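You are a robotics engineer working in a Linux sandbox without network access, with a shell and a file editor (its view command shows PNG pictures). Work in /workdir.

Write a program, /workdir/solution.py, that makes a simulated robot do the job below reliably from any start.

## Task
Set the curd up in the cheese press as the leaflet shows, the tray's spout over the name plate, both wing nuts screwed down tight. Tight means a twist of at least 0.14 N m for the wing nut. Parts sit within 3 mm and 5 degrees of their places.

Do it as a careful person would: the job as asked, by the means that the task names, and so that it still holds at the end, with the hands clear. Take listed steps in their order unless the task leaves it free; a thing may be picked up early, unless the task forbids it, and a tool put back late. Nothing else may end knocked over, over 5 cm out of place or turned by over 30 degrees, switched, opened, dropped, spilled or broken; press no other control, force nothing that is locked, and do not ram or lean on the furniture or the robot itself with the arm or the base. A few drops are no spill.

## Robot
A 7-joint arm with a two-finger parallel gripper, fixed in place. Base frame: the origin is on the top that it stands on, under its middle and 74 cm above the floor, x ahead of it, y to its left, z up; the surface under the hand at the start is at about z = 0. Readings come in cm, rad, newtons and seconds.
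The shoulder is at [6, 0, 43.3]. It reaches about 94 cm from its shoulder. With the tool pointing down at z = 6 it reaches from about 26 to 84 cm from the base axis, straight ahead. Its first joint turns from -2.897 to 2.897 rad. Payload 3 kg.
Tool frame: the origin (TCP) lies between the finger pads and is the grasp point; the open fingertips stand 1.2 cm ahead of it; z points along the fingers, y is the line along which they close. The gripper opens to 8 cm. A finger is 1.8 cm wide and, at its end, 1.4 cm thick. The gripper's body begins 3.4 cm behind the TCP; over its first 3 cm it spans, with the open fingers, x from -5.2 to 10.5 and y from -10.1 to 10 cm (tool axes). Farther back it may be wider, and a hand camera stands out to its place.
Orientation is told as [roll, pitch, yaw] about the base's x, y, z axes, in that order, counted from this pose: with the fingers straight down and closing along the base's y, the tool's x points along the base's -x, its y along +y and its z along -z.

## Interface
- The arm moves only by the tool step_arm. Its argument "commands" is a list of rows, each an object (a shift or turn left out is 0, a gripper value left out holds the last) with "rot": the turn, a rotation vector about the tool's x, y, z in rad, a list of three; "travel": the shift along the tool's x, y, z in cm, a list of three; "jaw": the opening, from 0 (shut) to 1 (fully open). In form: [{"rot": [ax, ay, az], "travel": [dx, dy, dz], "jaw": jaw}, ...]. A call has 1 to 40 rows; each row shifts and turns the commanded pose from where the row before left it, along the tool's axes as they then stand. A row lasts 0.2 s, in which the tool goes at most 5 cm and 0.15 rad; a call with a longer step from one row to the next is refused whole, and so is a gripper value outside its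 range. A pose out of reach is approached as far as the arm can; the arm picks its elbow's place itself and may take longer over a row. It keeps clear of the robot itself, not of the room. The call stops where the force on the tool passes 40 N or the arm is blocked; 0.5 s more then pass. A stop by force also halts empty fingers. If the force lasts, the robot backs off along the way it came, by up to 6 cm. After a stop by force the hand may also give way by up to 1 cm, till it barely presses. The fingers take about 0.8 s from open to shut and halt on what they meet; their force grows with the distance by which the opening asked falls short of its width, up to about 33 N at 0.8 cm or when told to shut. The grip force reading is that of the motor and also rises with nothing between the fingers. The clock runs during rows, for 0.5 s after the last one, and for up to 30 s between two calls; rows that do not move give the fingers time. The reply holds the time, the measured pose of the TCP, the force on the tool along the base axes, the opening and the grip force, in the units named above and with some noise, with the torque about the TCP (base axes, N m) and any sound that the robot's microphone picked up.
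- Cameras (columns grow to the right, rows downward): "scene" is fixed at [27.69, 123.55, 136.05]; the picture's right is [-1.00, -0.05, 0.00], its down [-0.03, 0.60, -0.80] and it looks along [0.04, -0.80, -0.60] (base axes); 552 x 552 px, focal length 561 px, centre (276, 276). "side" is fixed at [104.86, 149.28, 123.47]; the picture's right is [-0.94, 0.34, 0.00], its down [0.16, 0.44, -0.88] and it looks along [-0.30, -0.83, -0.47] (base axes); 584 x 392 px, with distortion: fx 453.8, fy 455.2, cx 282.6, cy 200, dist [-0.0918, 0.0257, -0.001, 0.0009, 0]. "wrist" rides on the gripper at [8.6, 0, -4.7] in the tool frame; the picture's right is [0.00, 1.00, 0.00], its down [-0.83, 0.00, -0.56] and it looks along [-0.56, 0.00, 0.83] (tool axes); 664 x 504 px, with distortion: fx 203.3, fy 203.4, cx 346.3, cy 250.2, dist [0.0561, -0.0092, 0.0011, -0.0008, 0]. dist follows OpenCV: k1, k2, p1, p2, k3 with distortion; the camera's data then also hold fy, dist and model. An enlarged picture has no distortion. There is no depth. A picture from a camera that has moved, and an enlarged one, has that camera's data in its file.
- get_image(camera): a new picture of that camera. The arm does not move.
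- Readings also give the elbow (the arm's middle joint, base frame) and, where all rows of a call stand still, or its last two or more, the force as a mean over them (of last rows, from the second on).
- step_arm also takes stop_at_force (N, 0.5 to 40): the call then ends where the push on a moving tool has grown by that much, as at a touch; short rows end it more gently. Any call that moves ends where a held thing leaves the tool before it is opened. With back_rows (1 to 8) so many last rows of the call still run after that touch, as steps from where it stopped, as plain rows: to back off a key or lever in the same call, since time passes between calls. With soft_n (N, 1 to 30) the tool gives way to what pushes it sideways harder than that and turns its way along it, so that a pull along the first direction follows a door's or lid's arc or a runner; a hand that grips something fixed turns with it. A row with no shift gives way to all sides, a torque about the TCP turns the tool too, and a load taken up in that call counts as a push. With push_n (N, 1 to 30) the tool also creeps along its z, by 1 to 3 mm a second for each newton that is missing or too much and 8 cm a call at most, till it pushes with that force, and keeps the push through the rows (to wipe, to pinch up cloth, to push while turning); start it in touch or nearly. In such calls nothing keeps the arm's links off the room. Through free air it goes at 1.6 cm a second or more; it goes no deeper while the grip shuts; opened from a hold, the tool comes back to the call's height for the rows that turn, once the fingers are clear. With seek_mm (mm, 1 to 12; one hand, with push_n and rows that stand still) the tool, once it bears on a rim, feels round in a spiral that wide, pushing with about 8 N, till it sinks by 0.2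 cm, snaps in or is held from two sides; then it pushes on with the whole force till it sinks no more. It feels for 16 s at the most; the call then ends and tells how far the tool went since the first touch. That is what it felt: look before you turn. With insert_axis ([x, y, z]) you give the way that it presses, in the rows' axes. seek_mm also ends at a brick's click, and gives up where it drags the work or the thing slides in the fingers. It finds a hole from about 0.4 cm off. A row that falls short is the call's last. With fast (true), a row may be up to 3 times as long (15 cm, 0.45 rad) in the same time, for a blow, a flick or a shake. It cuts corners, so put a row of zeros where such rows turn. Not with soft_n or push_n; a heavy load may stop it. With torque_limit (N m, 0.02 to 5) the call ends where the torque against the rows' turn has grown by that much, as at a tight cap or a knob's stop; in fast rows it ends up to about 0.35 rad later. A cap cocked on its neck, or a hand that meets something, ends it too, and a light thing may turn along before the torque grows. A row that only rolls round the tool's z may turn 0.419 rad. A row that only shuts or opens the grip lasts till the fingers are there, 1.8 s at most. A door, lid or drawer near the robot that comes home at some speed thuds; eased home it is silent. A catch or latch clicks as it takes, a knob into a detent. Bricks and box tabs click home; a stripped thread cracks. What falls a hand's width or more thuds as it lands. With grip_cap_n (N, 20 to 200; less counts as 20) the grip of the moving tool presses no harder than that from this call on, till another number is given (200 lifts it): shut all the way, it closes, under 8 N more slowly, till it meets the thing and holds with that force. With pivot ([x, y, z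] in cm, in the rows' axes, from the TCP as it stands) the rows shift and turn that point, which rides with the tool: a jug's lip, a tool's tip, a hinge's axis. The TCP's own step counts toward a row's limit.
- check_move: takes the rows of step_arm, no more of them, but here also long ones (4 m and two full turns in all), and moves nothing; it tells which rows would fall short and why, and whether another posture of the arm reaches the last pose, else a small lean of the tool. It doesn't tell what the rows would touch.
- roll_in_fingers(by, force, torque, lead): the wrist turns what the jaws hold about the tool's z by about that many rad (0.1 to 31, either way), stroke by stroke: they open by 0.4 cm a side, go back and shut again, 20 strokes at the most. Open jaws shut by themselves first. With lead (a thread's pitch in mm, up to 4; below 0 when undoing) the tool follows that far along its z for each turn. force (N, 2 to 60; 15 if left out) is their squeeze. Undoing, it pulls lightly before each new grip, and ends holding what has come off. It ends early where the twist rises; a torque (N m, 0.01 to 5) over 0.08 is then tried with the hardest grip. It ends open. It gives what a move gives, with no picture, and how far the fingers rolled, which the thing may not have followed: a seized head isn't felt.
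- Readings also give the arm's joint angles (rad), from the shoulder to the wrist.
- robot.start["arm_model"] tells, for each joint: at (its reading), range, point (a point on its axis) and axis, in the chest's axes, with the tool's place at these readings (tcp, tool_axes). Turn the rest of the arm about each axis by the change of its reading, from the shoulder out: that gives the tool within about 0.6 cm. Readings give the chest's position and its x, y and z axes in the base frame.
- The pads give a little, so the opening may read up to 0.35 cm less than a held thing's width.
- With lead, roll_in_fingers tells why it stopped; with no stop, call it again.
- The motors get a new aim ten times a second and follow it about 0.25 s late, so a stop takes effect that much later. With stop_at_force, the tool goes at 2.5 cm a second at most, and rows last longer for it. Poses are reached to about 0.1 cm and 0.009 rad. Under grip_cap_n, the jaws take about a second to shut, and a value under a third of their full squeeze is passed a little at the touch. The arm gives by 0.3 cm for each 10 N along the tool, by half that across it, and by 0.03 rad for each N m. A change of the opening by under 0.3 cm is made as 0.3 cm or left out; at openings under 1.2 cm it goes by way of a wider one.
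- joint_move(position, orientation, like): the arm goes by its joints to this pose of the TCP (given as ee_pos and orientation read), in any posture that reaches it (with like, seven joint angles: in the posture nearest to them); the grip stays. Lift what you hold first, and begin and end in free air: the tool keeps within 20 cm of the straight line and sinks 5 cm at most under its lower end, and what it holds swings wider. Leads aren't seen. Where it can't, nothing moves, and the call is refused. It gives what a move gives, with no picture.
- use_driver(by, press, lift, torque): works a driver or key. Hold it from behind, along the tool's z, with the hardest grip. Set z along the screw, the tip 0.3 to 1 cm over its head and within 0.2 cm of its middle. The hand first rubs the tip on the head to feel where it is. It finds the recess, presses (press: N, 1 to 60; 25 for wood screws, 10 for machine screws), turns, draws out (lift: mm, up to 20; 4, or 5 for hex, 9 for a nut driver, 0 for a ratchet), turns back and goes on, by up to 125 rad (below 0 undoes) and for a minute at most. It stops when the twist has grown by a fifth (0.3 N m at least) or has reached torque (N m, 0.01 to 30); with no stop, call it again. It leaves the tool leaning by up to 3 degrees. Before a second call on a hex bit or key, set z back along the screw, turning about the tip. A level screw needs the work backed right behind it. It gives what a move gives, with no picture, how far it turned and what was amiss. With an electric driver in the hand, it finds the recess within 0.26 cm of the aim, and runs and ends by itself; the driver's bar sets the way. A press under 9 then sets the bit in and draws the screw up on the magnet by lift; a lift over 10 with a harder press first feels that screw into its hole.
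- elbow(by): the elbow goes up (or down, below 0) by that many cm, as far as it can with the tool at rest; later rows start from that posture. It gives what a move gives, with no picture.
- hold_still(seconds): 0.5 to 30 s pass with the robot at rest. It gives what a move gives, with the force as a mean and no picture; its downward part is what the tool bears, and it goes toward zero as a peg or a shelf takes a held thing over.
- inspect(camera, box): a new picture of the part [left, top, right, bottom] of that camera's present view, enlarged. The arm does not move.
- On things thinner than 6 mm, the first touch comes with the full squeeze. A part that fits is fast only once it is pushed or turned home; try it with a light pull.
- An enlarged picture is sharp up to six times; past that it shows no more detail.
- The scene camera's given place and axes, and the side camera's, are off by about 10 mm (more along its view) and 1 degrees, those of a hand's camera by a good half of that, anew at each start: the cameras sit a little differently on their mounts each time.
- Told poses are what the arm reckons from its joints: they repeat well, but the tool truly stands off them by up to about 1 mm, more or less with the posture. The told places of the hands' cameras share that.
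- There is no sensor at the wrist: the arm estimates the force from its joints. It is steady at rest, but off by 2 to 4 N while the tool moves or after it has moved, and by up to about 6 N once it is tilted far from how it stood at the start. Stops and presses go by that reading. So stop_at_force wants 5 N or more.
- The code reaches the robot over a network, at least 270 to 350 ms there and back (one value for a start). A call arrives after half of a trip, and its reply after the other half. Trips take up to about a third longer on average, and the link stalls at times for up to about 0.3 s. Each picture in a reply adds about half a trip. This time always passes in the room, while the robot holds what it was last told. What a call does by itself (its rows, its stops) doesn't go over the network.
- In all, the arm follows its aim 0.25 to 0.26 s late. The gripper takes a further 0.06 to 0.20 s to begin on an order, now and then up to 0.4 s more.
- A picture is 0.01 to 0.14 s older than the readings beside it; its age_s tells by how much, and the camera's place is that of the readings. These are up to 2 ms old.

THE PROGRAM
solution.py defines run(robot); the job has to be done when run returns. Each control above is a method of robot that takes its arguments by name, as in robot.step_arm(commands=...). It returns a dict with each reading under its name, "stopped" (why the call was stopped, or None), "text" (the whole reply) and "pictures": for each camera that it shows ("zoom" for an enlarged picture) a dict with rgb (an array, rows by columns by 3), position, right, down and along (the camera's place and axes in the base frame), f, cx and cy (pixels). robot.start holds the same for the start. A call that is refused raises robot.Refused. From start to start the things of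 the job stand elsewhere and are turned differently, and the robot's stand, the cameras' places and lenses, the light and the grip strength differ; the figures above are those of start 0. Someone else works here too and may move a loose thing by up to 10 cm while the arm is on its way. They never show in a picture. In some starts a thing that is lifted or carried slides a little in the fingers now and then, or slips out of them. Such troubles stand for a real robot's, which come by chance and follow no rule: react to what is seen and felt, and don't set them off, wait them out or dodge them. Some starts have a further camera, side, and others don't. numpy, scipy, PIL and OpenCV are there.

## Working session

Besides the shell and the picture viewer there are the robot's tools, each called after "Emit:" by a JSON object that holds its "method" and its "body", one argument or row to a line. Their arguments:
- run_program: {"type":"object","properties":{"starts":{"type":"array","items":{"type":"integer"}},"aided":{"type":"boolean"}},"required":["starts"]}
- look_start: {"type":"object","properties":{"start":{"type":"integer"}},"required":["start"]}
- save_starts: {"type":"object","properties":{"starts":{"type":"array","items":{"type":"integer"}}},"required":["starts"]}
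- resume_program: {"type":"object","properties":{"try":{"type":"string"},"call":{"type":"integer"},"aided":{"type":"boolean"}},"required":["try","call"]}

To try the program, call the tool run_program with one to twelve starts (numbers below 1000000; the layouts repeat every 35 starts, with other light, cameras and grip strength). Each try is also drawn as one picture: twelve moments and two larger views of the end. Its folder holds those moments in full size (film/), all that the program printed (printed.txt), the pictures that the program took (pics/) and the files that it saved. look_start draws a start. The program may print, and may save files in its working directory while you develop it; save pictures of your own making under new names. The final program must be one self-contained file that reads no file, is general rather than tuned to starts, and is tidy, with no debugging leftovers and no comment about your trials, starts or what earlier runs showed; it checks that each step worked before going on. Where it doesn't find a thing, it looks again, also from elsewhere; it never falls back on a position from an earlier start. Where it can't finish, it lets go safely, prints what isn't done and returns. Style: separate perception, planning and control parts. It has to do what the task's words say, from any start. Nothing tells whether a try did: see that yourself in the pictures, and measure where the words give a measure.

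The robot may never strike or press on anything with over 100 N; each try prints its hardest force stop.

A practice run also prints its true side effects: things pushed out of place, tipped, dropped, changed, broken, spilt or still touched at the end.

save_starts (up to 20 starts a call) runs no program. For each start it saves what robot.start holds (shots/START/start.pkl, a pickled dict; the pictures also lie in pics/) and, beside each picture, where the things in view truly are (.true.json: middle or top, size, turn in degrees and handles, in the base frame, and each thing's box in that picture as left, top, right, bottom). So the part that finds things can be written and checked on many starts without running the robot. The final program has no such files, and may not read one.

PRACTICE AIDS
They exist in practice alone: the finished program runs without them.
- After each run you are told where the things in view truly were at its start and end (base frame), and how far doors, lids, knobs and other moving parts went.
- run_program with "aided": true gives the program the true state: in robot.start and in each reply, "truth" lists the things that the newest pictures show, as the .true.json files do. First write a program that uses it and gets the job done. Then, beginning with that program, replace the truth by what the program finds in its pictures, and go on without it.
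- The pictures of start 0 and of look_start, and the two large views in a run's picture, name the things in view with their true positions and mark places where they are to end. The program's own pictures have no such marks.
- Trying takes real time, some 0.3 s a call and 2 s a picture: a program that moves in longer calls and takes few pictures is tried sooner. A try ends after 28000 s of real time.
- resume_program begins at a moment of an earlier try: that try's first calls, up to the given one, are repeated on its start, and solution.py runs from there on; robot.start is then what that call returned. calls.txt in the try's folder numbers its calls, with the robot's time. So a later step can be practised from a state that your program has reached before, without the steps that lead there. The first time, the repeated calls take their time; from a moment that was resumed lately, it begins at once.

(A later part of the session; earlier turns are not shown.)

Emit:
{"method": "run_program", "body": {
  "starts": [71,72,73,74,75,76,77,78,79,80,81,82]
}}

```text
start 71: the program ran to its end; ended at 1570 s after 811 calls; force stops 0; side effects: none; picture: runs/044_start71/film.png
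truly, at the start (base frame, cm): whey tray middle [72.3, 21.7, 2.3], turned -135.0 degrees; drained curd middle [78.6, 30.5, 3.6], turned -142.0 degrees; cheese mould middle [58.7, 32.5, 4.5], turned -135.0 degrees; follower disc middle [68.4, 49.7, 2.2], turned -72.0 degrees; pressure block middle [42.6, -15.1, 2.6], turned 154.0 degrees; press crossbar middle [46.1, 32.0, 1.8], turned -59.0 degrees; press spring middle [46.2, -1.4, 2.6], turned 14.0 degrees; thick washer middle [42.1, -0.3, 2.3], turned -135.0 degrees; press spring middle [34.9, 0.0, 2.6], turned 98.0 degrees; thick washer middle [37.1, -5.3, 2.3], turned -135.0 degrees; wing nut middle [29.6, 15.5, 1.2], turned 163.0 degrees; wing nut middle [26.5, -3.6, 2.1], turned -156.0 degrees; yellow t-shirt middle [61.0, -17.9, 3.2], its own corners (two of the hem, then the upper outer ends) [[56.5, -13.8, 0.2], [60.7, -17.2, 0.1], [56.3, -27.4, 0.1], [63.0, -8.8, 0.1]], the middle of its top edge [66.3, -24.4, 0.3], 19% lying open; cheese press bed middle [53.4, 12.4, 9.7], turned -135.0 degrees; folded green t-shirt middle [37.1, -40.0, 3.1], turned 46.0 degrees; folded blue t-shirt middle [36.1, -39.6, 1.0], turned 44.0 degrees
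truly, at the end (base frame, cm): whey tray middle [52.5, 13.2, 4.8], turned -135.0 degrees; drained curd middle [53.3, 12.4, 6.5], turned 57.0 degrees; cheese mould middle [53.3, 12.4, 7.4], turned -4.0 degrees; follower disc middle [53.3, 12.4, 10.5], turned 74.0 degrees; pressure block middle [53.3, 12.3, 11.3], turned 45.0 degrees; press crossbar middle [53.3, 12.4, 13.4], turned -135.0 degrees; press spring middle [47.4, 6.3, 15.5], turned 113.0 degrees; thick washer middle [47.4, 6.4, 17.1], turned -151.0 degrees; press spring middle [59.3, 18.3, 15.5], turned 126.0 degrees; thick washer middle [59.4, 18.3, 17.1], turned -87.0 degrees; wing nut middle [47.4, 6.4, 18.5], turned 160.0 degrees; wing nut middle [59.4, 18.4, 18.5], turned 54.0 degrees; cheese press bed middle [53.4, 12.4, 9.7], turned -135.0 degrees; grey dairy board middle [52.0, 13.8, 1.3], turned -135.0 degrees; cheese press leaflet middle [84.4, 4.7, 13.3], turned -138.0 degrees

start 72: the program ran to its end; ended at 1831 s after 957 calls; force stops 0; side effects: none; picture: runs/044_start72/film.png
truly, at the start (base frame, cm): whey tray middle [68.8, 11.1, 2.3], turned -135.0 degrees; drained curd middle [71.2, 25.4, 3.6], turned -125.0 degrees; cheese mould middle [57.8, 18.0, 4.5], turned -24.0 degrees; follower disc middle [50.7, 33.7, 1.6], turned -121.0 degrees; pressure block middle [46.2, -26.6, 1.8], turned 58.0 degrees; press crossbar middle [36.6, 12.7, 1.9], turned 25.0 degrees; press spring middle [48.5, -12.7, 2.6], turned 145.0 degrees; thick washer middle [38.5, -11.0, 2.3], turned -135.0 degrees; press spring middle [58.5, -2.2, 2.6], turned 144.0 degrees; thick washer middle [33.6, -15.9, 2.3], turned -135.0 degrees; wing nut middle [27.8, -11.8, 2.1],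 turned 32.0 degrees; wing nut middle [21.1, -16.8, 2.1], turned -127.0 degrees; cheese press bed middle [49.9, 1.8, 9.7], turned -135.0 degrees; grey dairy board middle [48.4, 3.2, 1.3], turned -135.0 degrees; cheese press leaflet middle [87.4, -2.5, 13.3], turned -135.0 degrees
truly, at the end (base frame, cm): whey tray middle [49.1, 2.6, 4.8], turned -135.0 degrees; drained curd middle [49.9, 1.8, 6.5], turned -140.0 degrees; cheese mould middle [50.0, 1.8, 7.4], turned -87.0 degrees; follower disc middle [49.9, 1.9, 10.5], turned 15.0 degrees; pressure block middle [49.9, 1.9, 11.3], turned -63.0 degrees; press crossbar middle [49.8, 1.7, 13.4], turned -135.0 degrees; press spring middle [43.8, -4.3, 15.5], turned 119.0 degrees; thick washer middle [55.8, 7.7, 17.1], turned -165.0 degrees; press spring middle [55.8, 7.7, 15.5], turned -144.0 degrees; thick washer middle [43.9, -4.3, 17.1], turned -75.0 degrees; wing nut middle [55.9, 7.8, 18.7], turned -12.0 degrees; wing nut middle [20.3, -16.8, 2.0], turned -121.0 degrees; yellow t-shirt middle [57.5, -28.5, 3.2], its own corners (two of the hem, then the upper outer ends) [[53.0, -24.4, 0.2], [57.2, -27.8, 0.1], [52.8, -38.0, 0.1], [59.4, -19.4, 0.1]], the middle of its top edge [62.7, -35.0, 0.3], 19% lying open; folded green t-shirt middle [33.6, -50.6, 3.1], turned 46.0 degrees; folded blue t-shirt middle [32.6, -50.2, 1.0], turned 44.0 degrees

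start 73: the program ran to its end; ended at 1373 s after 706 calls; force stops 0; side effects: none; picture: runs/044_start73/film.png
truly, at the start (base frame, cm): whey tray middle [30.8, 66.5, 2.3], turned -90.0 degrees; drained curd middle [25.6, 77.1, 3.6], turned 42.0 degrees; cheese mould middle [6.6, 62.8, 4.5], turned 90.0 degrees; follower disc middle [3.2, 72.8, 2.2], turned 53.0 degrees; pressure block middle [35.4, 15.8, 2.6], turned -19.0 degrees; press crossbar middle [7.2, 44.5, 1.9], turned 100.0 degrees; press spring middle [35.4, 49.1, 2.6], turned -40.0 degrees; thick washer middle [25.0, 29.5, 2.3], turned -90.0 degrees; press spring middle [28.6, 31.5, 2.6], turned -147.0 degrees; thick washer middle [25.0, 22.5, 2.3], turned -90.0 degrees; wing nut middle [18.0, 61.4, 2.1], turned -147.0 degrees; wing nut middle [17.1, 21.7, 2.1], turned -166.0 degrees; yellow t-shirt middle [50.8, 30.5, 3.2], its own corners (two of the hem, then the upper outer ends) [[44.7, 30.2, 0.2], [50.1, 30.7, 0.1], [54.2, 20.4, 0.1], [45.8, 38.3, 0.1]], the middle of its top edge [59.1, 29.6, 0.3], 19% lying open; cheese press bed middle [24.0, 46.5, 9.7], turned -90.0 degrees; cheese press leaflet middle [50.9, 64.5, 13.3], turned -89.0 degrees; grey dairy board middle [22.0, 46.5, 1.3], turned -90.0 degrees
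truly, at the end (base frame, cm): whey tray middle [22.9, 46.6, 4.8], turned -90.0 degrees; drained curd middle [24.0, 46.4, 6.5], turned -129.0 degrees; cheese mould middle [24.0, 46.4, 7.4], turned -60.0 degrees; follower disc middle [24.0, 46.5, 10.5], turned -65.0 degrees; pressure block middle [24.0, 46.5, 11.3], turned 145.0 degrees; press crossbar middle [24.0, 46.4, 13.4], turned -90.0 degrees; press spring middle [24.0, 38.1, 15.5], turned -10.0 degrees; thick washer middle [24.0, 38.0, 17.1], turned -178.0 degrees; press spring middle [24.1, 54.9, 15.5], turned 55.0 degrees; thick washer middle [24.0, 55.0, 17.1], turned 54.0 degrees; wing nut middle [24.0, 55.0, 18.5], turned 1.0 degrees; wing nut middle [24.0, 38.0, 18.5], turned 2.0 degrees; cheese press bed middle [24.0, 46.5, 9.7], turned -90.0 degrees; grey dairy board middle [22.0, 46.5, 1.3], turned -90.0 degrees; cheese press leaflet middle [50.9, 64.5, 13.3], turned -89.0 degrees

start 74: the program ran to its end; ended at 1343 s after 718 calls; force stops 0; side effects: none; picture: runs/044_start74/film.png
truly, at the start (base frame, cm): whey tray middle [72.3, 21.7, 2.3], turned -135.0 degrees; drained curd middle [50.6, 26.4, 3.6], turned 34.0 degrees; cheese mould middle [77.3, 33.2, 4.5], turned 64.0 degrees; follower disc middle [69.5, 45.6, 2.6], turned 40.0 degrees; pressure block middle [46.2, -12.9, 2.6], turned 180.0 degrees; press crossbar middle [36.7, 21.6, 1.9], turned 163.0 degrees; press spring middle [38.3, 0.7, 2.6], turned -150.0 degrees; thick washer middle [42.1, -0.4, 2.3], turned -135.0 degrees; press spring middle [64.3, 0.7, 1.4], turned 51.0 degrees; thick washer middle [37.1, -5.3, 2.3], turned -135.0 degrees; wing nut middle [31.3, -6.6, 2.0], turned -95.0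 degrees; wing nut middle [25.3, -4.3, 2.0], turned 74.0 degrees; cheese press bed middle [53.4, 12.4, 9.7], turned -135.0 degrees; grey dairy board middle [52.0, 13.8, 1.3], turned -135.0 degrees
truly, at the end (base frame, cm): whey tray middle [52.6, 13.2, 4.8], turned -135.0 degrees; drained curd middle [53.5, 12.4, 6.5], turned 45.0 degrees; cheese mould middle [53.3, 12.3, 7.4], turned -132.0 degrees; follower disc middle [53.4, 12.4, 10.5], turned -155.0 degrees; pressure block middle [53.4, 12.3, 11.3], turned 100.0 degrees; press crossbar middle [53.4, 12.4, 13.4], turned -135.0 degrees; press spring middle [47.4, 6.3, 15.5], turned 9.0 degrees; thick washer middle [47.4, 6.3, 17.1], turned -5.0 degrees; press spring middle [59.4, 18.4, 15.5], turned 124.0 degrees; thick washer middle [59.4, 18.4, 17.1], turned -101.0 degrees; wing nut middle [47.4, 6.4, 18.5], turned -119.0 degrees; wing nut middle [59.4, 18.4, 18.5], turned 45.0 degrees; cheese press bed middle [53.4, 12.4, 9.7], turned -135.0 degrees; grey dairy board middle [52.0, 13.8, 1.3], turned -135.0 degrees; cheese press leaflet middle [90.4, 11.7, 13.3], turned -135.0 degrees

start 75: the program ran to its end; ended at 1514 s after 803 calls; force stops 0; side effects: none; picture: runs/044_start75/film.png
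truly, at the start (base frame, cm): whey tray middle [30.8, 66.5, 2.3], turned -90.0 degrees; drained curd middle [24.1, 76.7, 3.6], turned -76.0 degrees; cheese mould middle [16.9, 64.2, 4.5], turned -117.0 degrees; follower disc middle [5.4, 71.5, 2.7], turned -139.0 degrees; pressure block middle [42.3, 13.7, 1.4], turned 48.0 degrees; press crossbar middle [7.9, 42.4, 1.9], turned -77.0 degrees; press spring middle [34.2, 41.6, 2.6], turned 122.0 degrees; thick washer middle [25.0, 29.5, 2.3], turned -90.0 degrees; press spring middle [21.7, 30.1, 2.6], turned 84.0 degrees; thick washer middle [25.0, 22.5, 2.3], turned -90.0 degrees; wing nut middle [30.9, 21.2, 2.1], turned 169.0 degrees; wing nut middle [15.5, 20.5, 2.3], turned -90.0 degrees; cheese press bed middle [24.0, 46.5, 9.7], turned -90.0 degrees; grey dairy board middle [22.0, 46.5, 1.3], turned -90.0 degrees; yellow t-shirt middle [50.8, 30.5, 3.2], its own corners (two of the hem, then the upper outer ends) [[44.7, 30.2, 0.2], [50.1, 30.7, 0.1], [54.2, 20.4, 0.1], [45.8, 38.3, 0.1]], the middle of its top edge [59.1, 29.6, 0.3], 19% lying open; cheese press leaflet middle [50.9, 67.9, 13.3], turned -92.0 degrees
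truly, at the end (base frame, cm): whey tray middle [22.8, 46.5, 4.8], turned -90.0 degrees; drained curd middle [24.0, 46.5, 6.5], turned 120.0 degrees; cheese mould middle [24.0, 46.5, 7.4], turned 1.0 degrees; follower disc middle [24.1, 46.6, 10.5], turned -97.0 degrees; pressure block middle [24.1, 46.6, 11.3], turned 133.0 degrees; press crossbar middle [24.0, 46.6, 13.4], turned -90.0 degrees; press spring middle [24.0, 38.1, 15.5], turned 170.0 degrees; thick washer middle [24.0, 38.0, 17.1], turned 8.0 degrees; press spring middle [24.1, 55.0, 15.5], turned -44.0 degrees; thick washer middle [24.0, 55.0, 17.1], turned -156.0 degrees; wing nut middle [24.0, 38.0, 18.5], turned 1.0 degrees; wing nut middle [24.0, 55.0, 18.5], turned -120.0 degrees; cheese press bed middle [24.0, 46.5, 9.7], turned -90.0 degrees; grey dairy board middle [22.0, 46.5, 1.3], turned -90.0 degrees; cheese press leaflet middle [50.9, 67.9, 13.3], turned -92.0 degrees

start 76: the program ran to its end; ended at 2106 s after 1030 calls; force stops 0; side effects: none; picture: runs/044_start76/film.png
truly, at the start (base frame, cm): whey tray middle [40.8, 61.5, 2.3], turned -90.0 degrees; drained curd middle [28.1, 74.9, 3.6], turned -171.0 degrees; cheese mould middle [21.1, 58.6, 4.5], turned -78.0 degrees; follower disc middle [12.7, 70.0, 1.6], turned 108.0 degrees; pressure block middle [45.5, 16.2, 2.6], turned -68.0 degrees; press crossbar middle [19.5, 38.4, 1.9], turned -117.0 degrees; press spring middle [44.1, 33.9, 2.6], turned 124.0 degrees; press spring middle [47.6, 26.0, 2.6], turned -173.0 degrees; wing nut middle [33.4, 12.8, 2.0], turned 36.0 degrees; wing nut middle [25.7, 17.3, 2.0], turned 97.0 degrees; yellow t-shirt middle [60.8, 25.5, 3.2], its own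 corners (two of the hem, then the upper outer ends) [[54.7, 25.2, 0.2], [60.1, 25.7, 0.1], [64.2, 15.4, 0.1], [55.8, 33.3, 0.1]], the middle of its top edge [69.1, 24.6, 0.3], 19% lying open; folded green t-shirt middle [59.5, -7.0, 3.1], turned 91.0 degrees; folded blue t-shirt middle [58.5, -7.4, 1.0], turned 89.0 degrees; cheese press bed middle [34.0, 41.5, 9.7], turned -90.0 degrees; grey dairy board middle [32.0, 41.5, 1.3], turned -90.0 degrees
truly, at the end (base frame, cm): whey tray middle [32.8, 41.5, 4.8], turned -90.0 degrees; drained curd middle [34.0, 41.5, 6.5], turned -6.0 degrees; cheese mould middle [34.0, 41.5, 7.4], turned -82.0 degrees; follower disc middle [34.1, 41.6, 10.5], turned 150.0 degrees; pressure block middle [34.1, 41.6, 11.3], turned -8.0 degrees; press crossbar middle [34.0, 41.4, 13.4], turned 90.0 degrees; wing nut middle [34.0, 50.0, 18.7], turned -141.0 degrees; wing nut middle [47.2, 6.7, 1.7], turned 125.0 degrees; folded green t-shirt middle [59.5, -7.0, 3.1], turned 91.0 degrees; yellow t-shirt middle [60.8, 25.5, 3.2], its own corners (two of the hem, then the upper outer ends) [[54.7, 25.2, 0.2], [60.1, 25.7, 0.1], [64.2, 15.4, 0.1], [55.8, 33.3, 0.1]], the middle of its top edge [69.1, 24.6, 0.3], 19% lying open; folded blue t-shirt middle [58.5, -7.4, 1.0], turned 89.0 degrees

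start 77: the program ran to its end; ended at 1469 s after 752 calls; force stops 0; side effects: none; picture: runs/044_start77/film.png
truly, at the start (base frame, cm): whey tray middle [75.9, 18.2, 2.3], turned -135.0 degrees; drained curd middle [79.5, 33.3, 3.6], turned 34.0 degrees; cheese mould middle [57.2, 31.3, 4.5], turned -24.0 degrees; follower disc middle [72.1, 46.2, 1.6], turned -123.0 degrees; pressure block middle [40.8, -21.1, 2.6], turned 142.0 degrees; press crossbar middle [47.4, 18.4, 1.9], turned -135.0 degrees; press spring middle [70.6, 5.3, 2.6], turned -102.0 degrees; thick washer middle [45.6, -3.9, 2.3], turned -135.0 degrees; press spring middle [61.8, -8.5, 0.8], turned 41.0 degrees; thick washer middle [40.7, -8.8, 2.3], turned -135.0 degrees; wing nut middle [42.6, 20.1, 2.1], turned -129.0 degrees; wing nut middle [30.1, -6.3, 2.1], turned 50.0 degrees; cheese press bed middle [56.9, 8.8, 9.7], turned -135.0 degrees; yellow t-shirt middle [64.5, -21.5, 3.2], its own corners (two of the hem, then the upper outer ends) [[60.1, -17.3, 0.2], [64.2, -20.7, 0.1], [59.8, -30.9, 0.1], [66.5, -12.4, 0.1]], the middle of its top edge [69.8, -28.0, 0.3], 19% lying open; grey dairy board middle [55.5, 10.3, 1.3], turned -135.0 degrees
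truly, at the end (base frame, cm): whey tray middle [56.0, 9.6, 4.8], turned -135.0 degrees; drained curd middle [56.9, 8.9, 6.5], turned -149.0 degrees; cheese mould middle [56.9, 8.8, 7.4], turned 54.0 degrees; follower disc middle [57.0, 8.8, 10.5], turned 35.0 degrees; pressure block middle [57.0, 8.8, 11.3], turned -56.0 degrees; press crossbar middle [56.9, 8.9, 13.4], turned -135.0 degrees; press spring middle [63.0, 14.9, 15.5], turned -26.0 degrees; thick washer middle [63.0, 14.8, 17.1], turned -24.0 degrees; press spring middle [50.8, 2.9, 15.5], turned -110.0 degrees; thick washer middle [50.8, 2.8, 17.1], turned -149.0 degrees; wing nut middle [50.9, 2.8, 18.5], turned 50.0 degrees; wing nut middle [62.9, 14.8, 18.5], turned -134.0 degrees; cheese press bed middle [56.9, 8.8, 9.7], turned -135.0 degrees; grey dairy board middle [55.5, 10.2, 1.3], turned -135.0 degrees; cheese press leaflet middle [91.0, 4.2, 13.3], turned -131.0 degrees

start 78: the program ran to its end; ended at 2487 s after 1203 calls; force stops 0; side effects: cp curd was dropped, not set down; picture: runs/044_start78/film.png
truly, at the start (base frame, cm): whey tray middle [40.8, 56.5, 2.3], turned -90.0 degrees; drained curd middle [32.5, 69.7, 3.6], turned -80.0 degrees; cheese mould middle [26.7, 54.3, 4.5], turned -169.0 degrees; follower disc middle [16.6, 70.4, 2.8], turned 2.0 degrees; pressure block middle [42.5, 3.5, 2.6], turned 82.0 degrees; press crossbar middle [16.4, 53.3, 1.9], turned 94.0 degrees; press spring middle [31.4, 16.1, 2.6], turned -164.0 degrees; thick washer middle [35.0, 19.5, 2.3], turned -90.0 degrees; press spring middle [46.6, 35.8, 2.6], turned -44.0 degrees; thick washer middle [35.0, 12.5, 2.3], turned -90.0 degrees; wing nut middle [15.0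, 33.2, 1.2], turned -159.0 degrees; wing nut middle [25.9, 6.4, 2.1], turned -87.0 degrees; cheese press bed middle [34.0, 36.5, 9.7], turned -90.0 degrees; grey dairy board middle [32.0, 36.5, 1.3], turned -90.0 degrees; yellow t-shirt middle [60.8, 20.5, 3.2], its own corners (two of the hem, then the upper outer ends) [[54.7, 20.2, 0.2], [60.1, 20.7, 0.1], [64.2, 10.4, 0.1], [55.8, 28.3, 0.1]], the middle of its top edge [69.1, 19.6, 0.3], 19% lying open; cheese press leaflet middle [61.4, 61.1, 13.3], turned -95.0 degrees
truly, at the end (base frame, cm): whey tray middle [32.9, 36.5, 4.8], turned -90.0 degrees; drained curd middle [34.0, 36.5, 6.5], turned -127.0 degrees; cheese mould middle [34.1, 36.6, 7.4], turned -35.0 degrees; follower disc middle [34.1, 36.5, 10.5], turned 9.0 degrees; pressure block middle [34.1, 36.5, 11.3], turned -33.0 degrees; press crossbar middle [34.0, 36.4, 13.4], turned 90.0 degrees; press spring middle [34.0, 28.1, 15.5], turned -130.0 degrees; thick washer middle [34.0, 28.0, 17.1], turned -148.0 degrees; press spring middle [34.1, 44.9, 15.5], turned -46.0 degrees; thick washer middle [34.0, 45.0, 17.1], turned -119.0 degrees; wing nut middle [34.0, 28.0, 18.5], turned 0.0 degrees; wing nut middle [34.0, 45.0, 18.5], turned -63.0 degrees; cheese press bed middle [34.0, 36.5, 9.7], turned -90.0 degrees; grey dairy board middle [32.0, 36.5, 1.3], turned -90.0 degrees; cheese press leaflet middle [61.4, 61.1, 13.3], turned -95.0 degrees

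start 79: the program ran to its end; ended at 1855 s after 916 calls; force stops 0; side effects: none; picture: runs/044_start79/film.png
truly, at the start (base frame, cm): whey tray middle [72.3, 14.7, 2.3], turned -135.0 degrees; drained curd middle [76.9, 29.8, 3.6], turned -148.0 degrees; cheese mould middle [58.1, 26.7, 4.5], turned 55.0 degrees; follower disc middle [61.9, 43.2, 2.2], turned 88.0 degrees; pressure block middle [46.7, -19.7, 2.6], turned -7.0 degrees; press crossbar middle [42.0, 20.9, 1.4], turned -134.0 degrees; press spring middle [46.0, -9.3, 2.6], turned -41.0 degrees; thick washer middle [42.1, -7.4, 2.3], turned -135.0 degrees; press spring middle [40.2, -4.0, 2.6], turned 176.0 degrees; thick washer middle [37.1, -12.4, 2.3], turned -135.0 degrees; wing nut middle [42.0, 14.9, 2.1], turned 44.0 degrees; wing nut middle [29.0, -7.1, 2.3], turned -135.0 degrees; yellow t-shirt middle [61.0, -25.0, 3.2], its own corners (two of the hem, then the upper outer ends) [[56.5, -20.9, 0.2], [60.7, -24.3, 0.1], [56.3, -34.5, 0.1], [63.0, -15.9, 0.1]], the middle of its top edge [66.3, -31.5, 0.3], 19% lying open; folded green t-shirt middle [37.1, -47.0, 3.1], turned 46.0 degrees; folded blue t-shirt middle [36.1, -46.6, 1.0], turned 44.0 degrees
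truly, at the end (base frame, cm): whey tray middle [52.5, 6.4, 4.8], turned -134.0 degrees; drained curd middle [53.3, 5.5, 6.5], turned -18.0 degrees; cheese mould middle [53.2, 5.5, 7.4], turned 172.0 degrees; follower disc middle [53.3, 5.6, 10.5], turned -23.0 degrees; pressure block middle [53.3, 5.6, 11.3], turned 180.0 degrees; press crossbar middle [53.2, 5.5, 13.4], turned -134.0 degrees; press spring middle [47.4, -0.7, 15.5], turned 139.0 degrees; thick washer middle [47.3, -0.6, 17.1], turned 156.0 degrees; press spring middle [59.1, 11.6, 15.5], turned -133.0 degrees; thick washer middle [59.2, 11.6, 17.1], turned -21.0 degrees; wing nut middle [59.2, 11.6, 18.5], turned 47.0 degrees; wing nut middle [47.4, -0.6, 18.5], turned -45.0 degrees; cheese press bed middle [53.3, 5.5, 9.7], turned -134.0 degrees; grey dairy board middle [52.0, 6.7, 1.3], turned -135.0 degrees; cheese press leaflet middle [89.2, 1.8, 13.3], turned -132.0 degrees

start 80: the program ran to its end; ended at 1373 s after 636 calls; force stops 0; side effects: none; picture: runs/044_start80/film.png
truly, at the start (base frame, cm): whey tray middle [40.8, 56.5, 2.3], turned -90.0 degrees; drained curd middle [36.5, 68.3, 3.6], turned 78.0 degrees; cheese mould middle [27.9, 58.7, 4.5], turned 71.0 degrees; follower disc middle [25.9, 74.0, 1.6], turned 132.0 degrees; pressure block middle [47.1, 10.0, 2.6], turned 57.0 degrees; press crossbar middle [20.5, 34.4, 1.9], turned 68.0 degrees; press spring middle [39.9, 14.5, 2.6], turned 108.0 degrees; thick washer middle [35.0, 19.5, 2.3], turned -90.0 degrees; press spring middle [47.0, 24.5, 2.6], turned -20.0 degrees; thick washer middle [35.0, 12.5, 2.3], turned -90.0 degrees; wing nut middle [24.1, 47.4, 2.1], turned -166.0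 degrees; wing nut middle [27.0, 1.7, 1.0], turned -134.0 degrees; grey dairy board middle [32.0, 36.5, 1.3], turned -90.0 degrees; cheese press bed middle [34.0, 36.5, 9.7], turned -90.0 degrees
truly, at the end (base frame, cm): whey tray middle [32.6, 36.5, 4.8], turned -88.0 degrees; drained curd middle [33.7, 36.4, 6.5], turned 127.0 degrees; cheese mould middle [33.7, 36.5, 7.4], turned -34.0 degrees; follower disc middle [33.7, 36.4, 10.5], turned 122.0 degrees; pressure block middle [33.7, 36.5, 11.3], turned -97.0 degrees; press crossbar middle [33.7, 36.4, 17.3], turned -88.0 degrees; press spring middle [39.9, 14.5, 2.6], turned 108.0 degrees; thick washer middle [35.0, 19.5, 2.3], turned -90.0 degrees; press spring middle [47.0, 24.5, 2.6], turned -20.0 degrees; thick washer middle [35.0, 12.5, 2.3], turned -90.0 degrees; wing nut middle [24.4, 47.4, 2.0], turned -166.0 degrees; wing nut middle [27.0, 1.7, 1.0], turned -134.0 degrees; cheese press bed middle [33.8, 36.5, 9.7], turned -89.0 degrees; grey dairy board middle [32.0, 36.5, 1.3], turned -90.0 degrees; cheese press leaflet middle [60.4, 54.3, 13.3], turned -93.0 degrees

start 81: the program ran to its end; ended at 1391 s after 719 calls; force stops 1, the hardest at 40 N; side effects: none; picture: runs/044_start81/film.png
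truly, at the start (base frame, cm): whey tray middle [35.8, 61.5, 2.3], turned -90.0 degrees; drained curd middle [25.5, 71.0, 3.6], turned -90.0 degrees; cheese mould middle [35.2, 74.7, 4.5], turned -14.0 degrees; follower disc middle [7.5, 69.3, 1.6], turned -86.0 degrees; pressure block middle [41.7, 11.3, 2.6], turned -137.0 degrees; press crossbar middle [13.8, 44.0, 1.9], turned 72.0 degrees; press spring middle [45.0, 52.3, 1.4], turned -62.0 degrees; thick washer middle [30.0, 24.5, 2.3], turned -90.0 degrees; press spring middle [34.7, 22.2, 2.6], turned 115.0 degrees; thick washer middle [30.0, 17.5, 2.3], turned -90.0 degrees; wing nut middle [28.7, 8.3, 2.1], turned -8.0 degrees; wing nut middle [22.1, 10.4, 2.1], turned -63.0 degrees; cheese press bed middle [29.0, 41.5, 9.7], turned -90.0 degrees; grey dairy board middle [27.0, 41.5, 1.3], turned -90.0 degrees
truly, at the end (base frame, cm): whey tray middle [27.8, 41.5, 4.8], turned -90.0 degrees; drained curd middle [29.0, 41.5, 6.5], turned -36.0 degrees; cheese mould middle [29.0, 41.5, 7.4], turned 163.0 degrees; follower disc middle [29.0, 41.4, 10.5], turned -117.0 degrees; pressure block middle [29.0, 41.4, 11.3], turned -152.0 degrees; press crossbar middle [29.0, 41.5, 13.4], turned 90.0 degrees; press spring middle [29.1, 50.0, 15.5], turned -144.0 degrees; thick washer middle [29.0, 33.0, 17.1], turned -8.0 degrees; press spring middle [29.0, 32.9, 15.5], turned -10.0 degrees; thick washer middle [29.1, 50.0, 17.1], turned -142.0 degrees; wing nut middle [29.0, 33.0, 18.5], turned 166.0 degrees; wing nut middle [29.0, 50.0, 18.5], turned -90.0 degrees; cheese press bed middle [29.0, 41.5, 9.7], turned -90.0 degrees; grey dairy board middle [27.0, 41.5, 1.3], turned -90.0 degrees; cheese press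 leaflet middle [57.7, 67.5, 13.3], turned -90.0 degrees

start 82: the program ran to its end; ended at 1450 s after 746 calls; force stops 0; side effects: none; picture: runs/044_start82/film.png
truly, at the start (base frame, cm): whey tray middle [70.1, 9.4, 2.3], turned -112.0 degrees; drained curd middle [61.4, 20.9, 3.6], turned 174.0 degrees; cheese mould middle [49.0, 29.2, 4.1], turned 71.0 degrees; follower disc middle [64.3, 37.5, 2.4], turned -27.0 degrees; pressure block middle [38.8, -24.9, 2.6], turned -18.0 degrees; press crossbar middle [39.4, 8.6, 1.9], turned 51.0 degrees; press spring middle [56.1, -7.3, 2.6], turned 31.0 degrees; thick washer middle [38.5, -11.0, 2.3], turned -135.0 degrees; press spring middle [50.0, -11.4, 2.6], turned -118.0 degrees; thick washer middle [33.6, -15.9, 2.3], turned -135.0 degrees; wing nut middle [40.5, 17.6, 2.1], turned -137.0 degrees; wing nut middle [21.3, -16.2, 2.1], turned -126.0 degrees
truly, at the end (base frame, cm): whey tray middle [48.9, 2.6, 4.8], turned -135.0 degrees; drained curd middle [49.9, 1.7, 6.5], turned 9.0 degrees; cheese mould middle [49.9, 1.8, 7.4], turned 114.0 degrees; follower disc middle [49.8, 1.8, 10.5], turned 120.0 degrees; pressure block middle [49.8, 1.8, 11.3], turned -163.0 degrees; press crossbar middle [49.8, 1.7, 13.4], turned 45.0 degrees; press spring middle [55.8, 7.7, 15.5], turned 68.0 degrees; thick washer middle [43.8, -4.2, 17.1], turned 175.0 degrees; press spring middle [43.8, -4.3, 15.5], turned -123.0 degrees; thick washer middle [55.9, 7.8, 17.1], turned -52.0 degrees; wing nut middle [43.8, -4.2, 18.5], turned 30.0 degrees; wing nut middle [55.9, 7.8, 18.5], turned 149.0 degrees; cheese press bed middle [49.9, 1.8, 9.7], turned -135.0 degrees; grey dairy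 board middle [48.4, 3.2, 1.3], turned -135.0 degrees; cheese press leaflet middle [85.5, -3.8, 13.3], turned -131.0 degrees
```

```bash
cd /workdir; for s in 72 76 78 80; do r=runs/044_start$s; echo == $r; grep -E "Setback|Stopped|STEP|Error|Traceback" $r/log.txt | sed 's/  */ /g; s/\[ /[/g' | cut -c1-120; done
```

```text
== runs/044_start72
[25|49] STEP tray 0 cpu 16
[61|108] STEP curd 0 cpu 23
[95|185] STEP mould 0 cpu 28
[105|201] Setback with the mould: the mould has gone from under the hand
[158|310] STEP follower 0 cpu 50
[193|376] STEP block 0 cpu 57
[231|440] STEP crossbar 0 cpu 63
[267|503] STEP spring -1 cpu 71
[304|561] STEP spring 1 cpu 76
[341|628] STEP washer -1 cpu 83
[377|688] STEP washer 1 cpu 88
[414|745] STEP wing nut -1 cpu 93
[529|967] STEP wing nut 1 cpu 107
[536|984] Setback with the wing nut: the wing nut is not where it was noted
[567|1050] Setback with the wing nut: the wing nut is not where it was noted
[601|1118] Setback with the wing nut: the wing nut is not where it was noted
[625|1160] Setback with the wing nut: none is in sight
[657|1225] Setback with the wing nut: the wing nut is not where it was noted
[697|1302] Setback with the wing nut: the arm fell short of a pose
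[743|1392] Setback with the wing nut: the fingers did not close on the wing nut as they should
[773|1452] Setback with the wing nut: the wing nut is not where it was noted
[805|1520] Setback with the wing nut: the wing nut is not where it was noted
[836|1581] Setback with the wing nut: the wing nut is not where it was noted
[867|1641] Setback with the wing nut: the wing nut is not where it was noted
[897|1699] Setback with the wing nut: the wing nut is not where it was noted
[926|1759] Setback with the wing nut: the wing nut is not where it was noted
[954|1823] Setback with the wing nut: the wing nut is not where it was noted
[954|1823] Stopped, as the wing nut gave too many setbacks. Not done: seat a wing nut, tighten a wing nut, tighten a win
== runs/044_start76
[28|56] STEP tray 0 cpu 20
[56|110] STEP curd 0 cpu 29
[87|188] STEP mould 0 cpu 33
[97|204] Setback with the mould: the mould has gone from under the hand
[149|313] STEP follower 0 cpu 58
[167|349] Setback with the follower: the part has slipped from the fingers
[219|456] STEP block 0 cpu 84
[253|513] STEP crossbar 0 cpu 89
[274|560] Setback with the crossbar: the part has slipped from the fingers
[328|661] STEP spring -1 cpu 114
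[374|747] STEP spring 1 cpu 120
[411|811] STEP washer -1 cpu 125
[446|867] STEP washer 1 cpu 130
[485|930] STEP wing nut -1 cpu 134
[617|1194] STEP wing nut 1 cpu 159
[638|1238] Setback with the wing nut: the part has slipped from the fingers
[668|1301] Setback with the wing nut: the wing nut is not where it was noted
[698|1369] Setback with the wing nut: the wing nut is not where it was noted
[731|1442] Setback with the wing nut: the wing nut is not where it was noted
[759|1504] Setback with the wing nut: the wing nut is not where it was noted
[787|1560] Setback with the wing nut: the wing nut is not where it was noted
[820|1635] Setback with the wing nut: the wing nut is not where it was noted
[852|1704] Setback with the wing nut: the wing nut is not where it was noted
[882|1770] Setback with the wing nut: the wing nut is not where it was noted
[913|1849] Setback with the wing nut: the wing nut is not where it was noted
[941|1911] Setback with the wing nut: the wing nut is not where it was noted
[969|1968] Setback with the wing nut: the wing nut is not where it was noted
[999|2038] Setback with the wing nut: the wing nut is not where it was noted
[1027|2099] Setback with the wing nut: the wing nut is not where it was noted
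[1027|2099] Stopped, as the wing nut gave too many setbacks. Not done: seat a wing nut, tighten a wing nut, tighten a wi
== runs/044_start78
[25|49] STEP tray 0 cpu 16
[59|113] STEP curd 0 cpu 26
[81|177] Setback with the curd: the part has slipped from the fingers
[122|262] Setback with the curd: the part has slipped from the fingers
[157|340] Setback with the curd: the part has slipped from the fingers
[196|455] Setback with the curd: the part has slipped from the fingers
[234|554] Setback with the curd: the part has slipped from the fingers
[276|661] Setback with the curd: the part has slipped from the fingers
[320|775] Setback with the curd: the part has slipped from the fingers
[361|861] Setback with the curd: the part has slipped from the fingers
[400|963] Setback with the curd: the part has slipped from the fingers
[481|1156] STEP mould 0 cpu 227
[517|1222] STEP follower 0 cpu 233
[552|1279] STEP block 0 cpu 237
[586|1341] STEP crossbar 0 cpu 240
[622|1406] STEP spring -1 cpu 246
[666|1495] STEP spring 1 cpu 251
[707|1562] STEP washer -1 cpu 255
[745|1622] STEP washer 1 cpu 259
[785|1688] STEP wing nut -1 cpu 264
[823|1748] Setback with the wing nut: the arm fell short of a pose
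[835|1756] Setback with the wing nut: the arm fell short of a pose
[847|1765] Setback with the wing nut: the arm fell short of a pose
[859|1774] Setback with the wing nut: the arm fell short of a pose
[1002|2055] STEP wing nut 1 cpu 305
[1132|2314] STEP wing nut 1 tight cpu 329
[1166|2404] STEP wing nut -1 tight cpu 330
== runs/044_start80
[25|49] STEP tray 0 cpu 19
[59|110] STEP curd 0 cpu 26
[69|130] Setback with the curd: the curd has gone from under the hand
[117|240] STEP mould 0 cpu 45
[150|302] STEP follower 0 cpu 50
[188|371] STEP block 0 cpu 57
[222|429] STEP crossbar 0 cpu 63
[259|519] Setback with the crossbar: the part has slipped from the fingers
[287|580] Setback with the crossbar: the crossbar is not where it was noted
[315|641] Setback with the crossbar: the crossbar is not where it was noted
[346|722] Setback with the crossbar: the crossbar is not where it was noted
[376|785] Setback with the crossbar: the crossbar is not where it was noted
[405|850] Setback with the crossbar: the crossbar is not where it was noted
[442|935] Setback with the crossbar: the crossbar is not where it was noted
[467|993] Setback with the crossbar: the crossbar is not where it was noted
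[495|1061] Setback with the crossbar: the crossbar is not where it was noted
[524|1130] Setback with the crossbar: the crossbar is not where it was noted
[548|1179] Setback with the crossbar: the crossbar is not where it was noted
[572|1224] Setback with the crossbar: the crossbar is not where it was noted
[603|1303] Setback with the crossbar: the crossbar is not where it was noted
[633|1368] Setback with the crossbar: the crossbar is not where it was noted
[633|1368] Stopped, as the crossbar gave too many setbacks. Not done: seat a crossbar, seat a spring, seat a spring, sea
```

```bash
cd /workdir && for s in 71 73 74 75 77 79 81 82; do r=runs/044_start$s; echo == $r $(grep -c REFUSED $r/log.txt) refused; grep -E "Setback|Stopped|Error|Traceback|40 N|BAD|SHORT|REROUTE" $r/log.txt | sed 's/  */ /g; s/\[ /[/g' | cut -c1-130; done; for r in runs/044_start*; do echo -n "${r#runs/044_start}: "; awk '/STEP curd/,/STEP mould/' $r/log.txt | grep -E "close|hand" | sed 's/  */ /g; s/\[ /[/g; s/\]//g' | awk '{ if ($2=="close") printf "| %s/%s ", $5, $6; else if ($2=="hand") printf "%s ", $7}'; echo; done
```

```text
== runs/044_start71 4 refused
[276|509] Setback with the spring: the spring has gone from under the hand
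[425|778] REROUTE at [28.92 -3.7 6.79] [0.08 0.52 -0.13 3.01 0.04 -0.28 -0.51] to [27.04 -3.69 6.8 ] [0.08 0.51 -0.13 3.01 0.03 -0
[428|782] REROUTE at [28.86 -3.7 6.78] [0.08 0.52 -0.13 3.01 0.04 -0.29 -0.51] to [27.04 -3.69 6.8 ] [0.08 0.51 -0.13 3.01 0.03 -0
[431|785] Setback with the wing nut: the arm fell short of a pose
== runs/044_start73 0 refused
== runs/044_start74 1 refused
[39|74] Setback with the tray: the fingers met something on their way to the tray
== runs/044_start75 0 refused
[398|704] Setback with the wing nut: the part has slipped from the fingers
[539|968] Setback with the wing nut: the wing nut is not where it was noted
== runs/044_start77 0 refused
[408|764] Setback with the wing nut: the fingers did not close on the wing nut as they should
== runs/044_start79 0 refused
[144|307] Setback with the follower: the part has slipped from the fingers
[563|1091] Setback with the wing nut: the part has slipped from the fingers
[608|1176] Setback with the wing nut: the part has slipped from the fingers
== runs/044_start81 2 refused
[277|495] STOP row 1: the force on the tool passed its limit at 40 N (the readings are from after the sto [34.62, 22.16, 3.47] [0.
[526|974] Setback with the wing nut: the part has slipped from the fingers
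== runs/044_start82 0 refused
[168|331] Setback with the block: the block has gone from under the hand
71: | 5.35/1.8 0.21 0.01 
72: | 5.25/2.6 0.19 0.03 
73: | 5.27/2.9 0.09 0.2 
74: | 5.3/2.4 0.83 0.91 0.03 
75: | 5.3/2.7 0.09 -0.01 
76: | 5.11/4.6 0.18 -0.03 
77: | 5.3/2.6 0.14 0.65 -0.08 
78: | 4.58/13.1 0.87 | 4.61/14.6 | 4.56/10.5 | 5.26/1.1 0.17 | 5.26/1.5 1.93 | 5.26/1.5 1.1 | 5.26/1.8 1.3 | 5.26/1.1 0.88 | 5.26/0.8 0.91 | 5.09/2.4 -0.02 0.07 | 5.16/1.8 0.12 0.04 
79: | 5.17/3.5 0.21 0.08 
80: | 4.76/1.9 0.08 1.09 0.05 
81: | 5.3/2.1 0.68 0.26 
82: | 5.29/3.0 0.03 0.11 
```

```bash
cd /workdir && for r in 032 033 034 035; do echo "=== $r"; sed -n '/^RESUME = /,$p' runs/${r}_start68/solution.py | cut -c1-260; done; cat runs/033_start68/log.txt | head -6; head -1 runs/035_start68/log.txt
```

```text
=== 032
RESUME = '/workdir/runs/031_start68/state_105.pkl'
def _run(s):
    r = s.arm.robot.r
    def show(tag, a): return f"{a.get('time')}:{a.get('width')}/{a.get('gripper_force')}" + ('!' if a.get('stopped') else '')
    for ask in (5.5, 5.35, 5.2, 5.1, 4.95):
        out = [show('', r.step_arm(commands=[{'jaw': ask / 8, 'travel': [0, 0, 0.001]}]))]
        for _ in range(4): out.append(show('', r.hold_still(seconds=0.5)))
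        print(ask, *out)
        r.step_arm(commands=[{'jaw': 7.1 / 8}, {}])
    print(r.check_move(commands=[{}]).keys())
Job.run = _run
Job.withdraw = lambda s: None
=== 033
RESUME = '/workdir/runs/031_start68/state_105.pkl'
def _run(s):
    r = s.arm.robot.r
    def show(a): return f"{a.get('width')}/{a.get('gripper_force')}" + ('!' + a['stopped'].split('row ')[1][0] if a.get('stopped') else '')
    J = lambda w, **k: {'jaw': w / 8, **k}
    T = dict(travel=[0, 0, 0.001])
    for name, frm, rows in (('only+3', 7.1, [J(5.4), {}, {}, {}]), ('only', 7.1, [J(5.4)]), ('trav', 7.1, [J(5.4, **T)]), ('trav near', 6.1, [J(5.4, **T)]), ('only near', 6.1, [J(5.4)]), ('only+3 near', 6.1, [J(5.4), {}, {}, {}]), ('free', 8, [J(6.4, **T)]), (
        out = []
        for _ in range(7):
            a0 = r.step_arm(commands=[J(frm), {}])
            a = r.step_arm(commands=rows); b = r.hold_still(seconds=0.5)
            out.append(f"{a['time'] - a0['time']:.1f}s {show(a)}>{show(b)}")
        print(name, a0['width'], ' | '.join(out))
    r.step_arm(commands=[J(7.1), {}])
Job.run = _run
Job.withdraw = lambda s: None
=== 034
RESUME = '/workdir/runs/031_start68/state_105.pkl'
def _run(s):
    r = s.arm.robot.r
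    def show(a): return f"{a.get('width')}/{a.get('gripper_force')}" + ('!' + a['stopped'].split('row ')[1][0] if a.get('stopped') else '')
    J = lambda w, **k: {'jaw': w / 8, **k}
    T = dict(travel=[0, 0, 0.001])
    for name, rows, opt in (('only+3', [J(5.55), {}, {}, {}], {}), ('only', [J(5.55)], {}), ('trav', [J(5.55, **T)], {}), ('cap', [J(5.55)], dict(grip_cap_n=20))):
        out = []; stops = 0; ws = []
        for _ in range(70):
            r.step_arm(commands=[J(7.1)])
            a = r.step_arm(commands=rows, **opt); b = r.hold_still(seconds=0.5)
            stops += bool(a.get('stopped')); ws.append(b['width'])
            if min(a['width'], b['width']) < 5.3: out.append(f"{_} {show(a)}>{show(b)}>{show(r.hold_still(seconds=1))}>{show(r.step_arm(commands=[T]))}")
        print(name, stops, np.percentile(ws, [5, 50, 95]), ' | '.join(out))
    r.step_arm(commands=[J(7.1), {}])
Job.run = _run
Job.withdraw = lambda s: None
=== 035
RESUME = '/workdir/runs/031_start68/state_105.pkl'
def _run(s):
    s.prepare(); r = s.arm.robot.r; arm = s.arm; d = _load(RESUME); part = d['part']
    def show(a): return f"{a.get('width')}/{a.get('gripper_force')}" + ('!' + a['stopped'].split('row ')[1][0] if a.get('stopped') else '')
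    J = lambda w, **k: {'jaw': w / 8, **k}
    home = arm.tool; global _ov
    out = []
    for _ in range(40):
        r.step_arm(commands=[J(7.1)])
        a = r.step_arm(commands=[J(5.25), {}, {}, {}]); b = r.hold_still(seconds=0.5); out.append(show(b))
    print(*out)
    r.step_arm(commands=[J(7.1)])
    for ask in (5.3, 5.4, 5.45, 5.5):
        arm.send([J(ask), {}, {}, {}]); arm.wait(1)
        s.held = part.placed(home.inv() @ part.pose); s.held.shape = Squashed(CURD, (arm.width + .05) / 5.8); s.check_hold = lambda: None
        print('ask', ask, arm.width, arm.grip_force); s.look_in_hand()
        arm.follow([home.shifted(1.5 * Z)], 0.45); s.look_in_hand()
        for k in range(2):
            arm.follow([home.shifted(10 * Z + -5 * X)], 4.5); arm.follow([home.shifted(4 * Z - 20 * Y - 5 * X + 10 * Z)], 4.5); arm.follow([home.shifted(10 * Z - 5 * X)], 4.5); arm.follow([home.shifted(2 * Z)], 4.5); s.look_in_hand()
        print(arm.width, arm.grip_force, arm.force)
        arm.feel(home, CREEP, 6); arm.set_jaws(7.1); arm.follow([home])
Job.run = _run
Job.withdraw = lambda s: None
[105|0] only+3 7.07 1.2s 5.2/2.6!2>4.68/10.1 | 1.4s 5.25/2.9!3>5.25/2.1 | 1.3s 5.38/1.8!3>5.38/1.2 | 1.3s 5.25/2.4!2>5.25/1.9 | 1.5s 5.38/1.5!4>5.38/1.5 | 1.3s 5.28/2.3!1>5.25/1.7 | 1.3s 5.41/2.2!3>5.41/3.0
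[105|0] only 7.12 1.3s 5.3/2.4!1>5.3/3.0 | 1.2s 5.28/2.5>5.3/2.6 | 1.4s 5.28/2.0!1>5.3/2.3 | 1.7s 5.36/2.5!1>5.36/3.9 | 1.2s 5.41/2.8>5.41/3.4 | 1.4s 5.33/3.3!1>5.36/4.0 | 1.4s 5.3/2.4!1>5.33/3.2
[105|0] trav 7.07 1.4s 5.3/3.0!1>5.33/3.7 | 1.4s 5.33/3.3!1>5.33/2.9 | 1.2s 5.3/3.1!1>5.3/3.5 | 1.3s 5.28/2.9!1>5.3/3.2 | 1.3s 5.33/3.3!1>5.33/2.9 | 1.3s 5.36/2.1!1>5.36/3.4 | 1.3s 5.43/3.2!1>5.41/2.5
[105|0] trav near 6.11 1.2s 5.33/2.2!1>5.36/3.4 | 1.4s 5.3/3.1>5.3/3.8 | 1.3s 5.28/2.0!1>5.28/2.7 | 1.4s 5.3/2.5!1>5.3/2.6 | 1.2s 5.28/3.4!1>5.28/3.0 | 1.2s 5.3/1.8!1>5.3/1.9 | 1.1s 5.28/2.1!1>5.28/2.1
[105|0] only near 6.06 1.2s 5.28/2.2!1>5.28/2.5 | 1.9s 5.49/2.5>5.49/3.6 | 1.3s 5.3/3.4!1>5.33/3.6 | 1.2s 5.28/2.8!1>5.3/3.1 | 1.2s 5.36/4.0!1>5.33/3.5 | 1.4s 5.36/2.7>5.36/4.0 | 1.2s 5.41/3.0>5.38/2.4
[105|0] only+3 near 6.11 1.2s 5.33/2.9!3>5.33/3.2 | 1.3s 5.3/2.7!2>5.33/3.4 | 1.4s 5.33/3.4!3>5.33/3.6 | 1.3s 5.33/4.3!2>5.3/3.0 | 1.2s 5.33/2.4!2>5.33/2.5 | 1.2s 5.28/2.8!2>5.3/3.5 | 1.7s 5.33/2.8!2>5.33/2.6
[105|0] 5.15/3.3 5.1/3.7 5.1/3.5 5.25/1.8 5.15/3.5 5.12/2.1 5.28/1.8 5.15/3.5 5.17/3.2 5.2/2.9 5.1/4.4 5.2/4.0 5.15/4.0 5.2/3.7 5.2/3.7 5.17/3.2 5.17/3.3 5.2/3.7 5.28/3.5 5.2/3.3 5.28/3.2 5.15/2.8 5.15/2.5 5.2/3.6 5.12/3.8 5.02/3.6 5.15/3.8 5.15/3.6 5.15/3.2 5.17/3.3 5.15/3.3 5.17/2.0 5.2/4.0 5.1/3.4 5.15/3.9 5.15/3.0 5.33/9.0 5.15/2.6 5.15/2.5 5.2/2.4
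```

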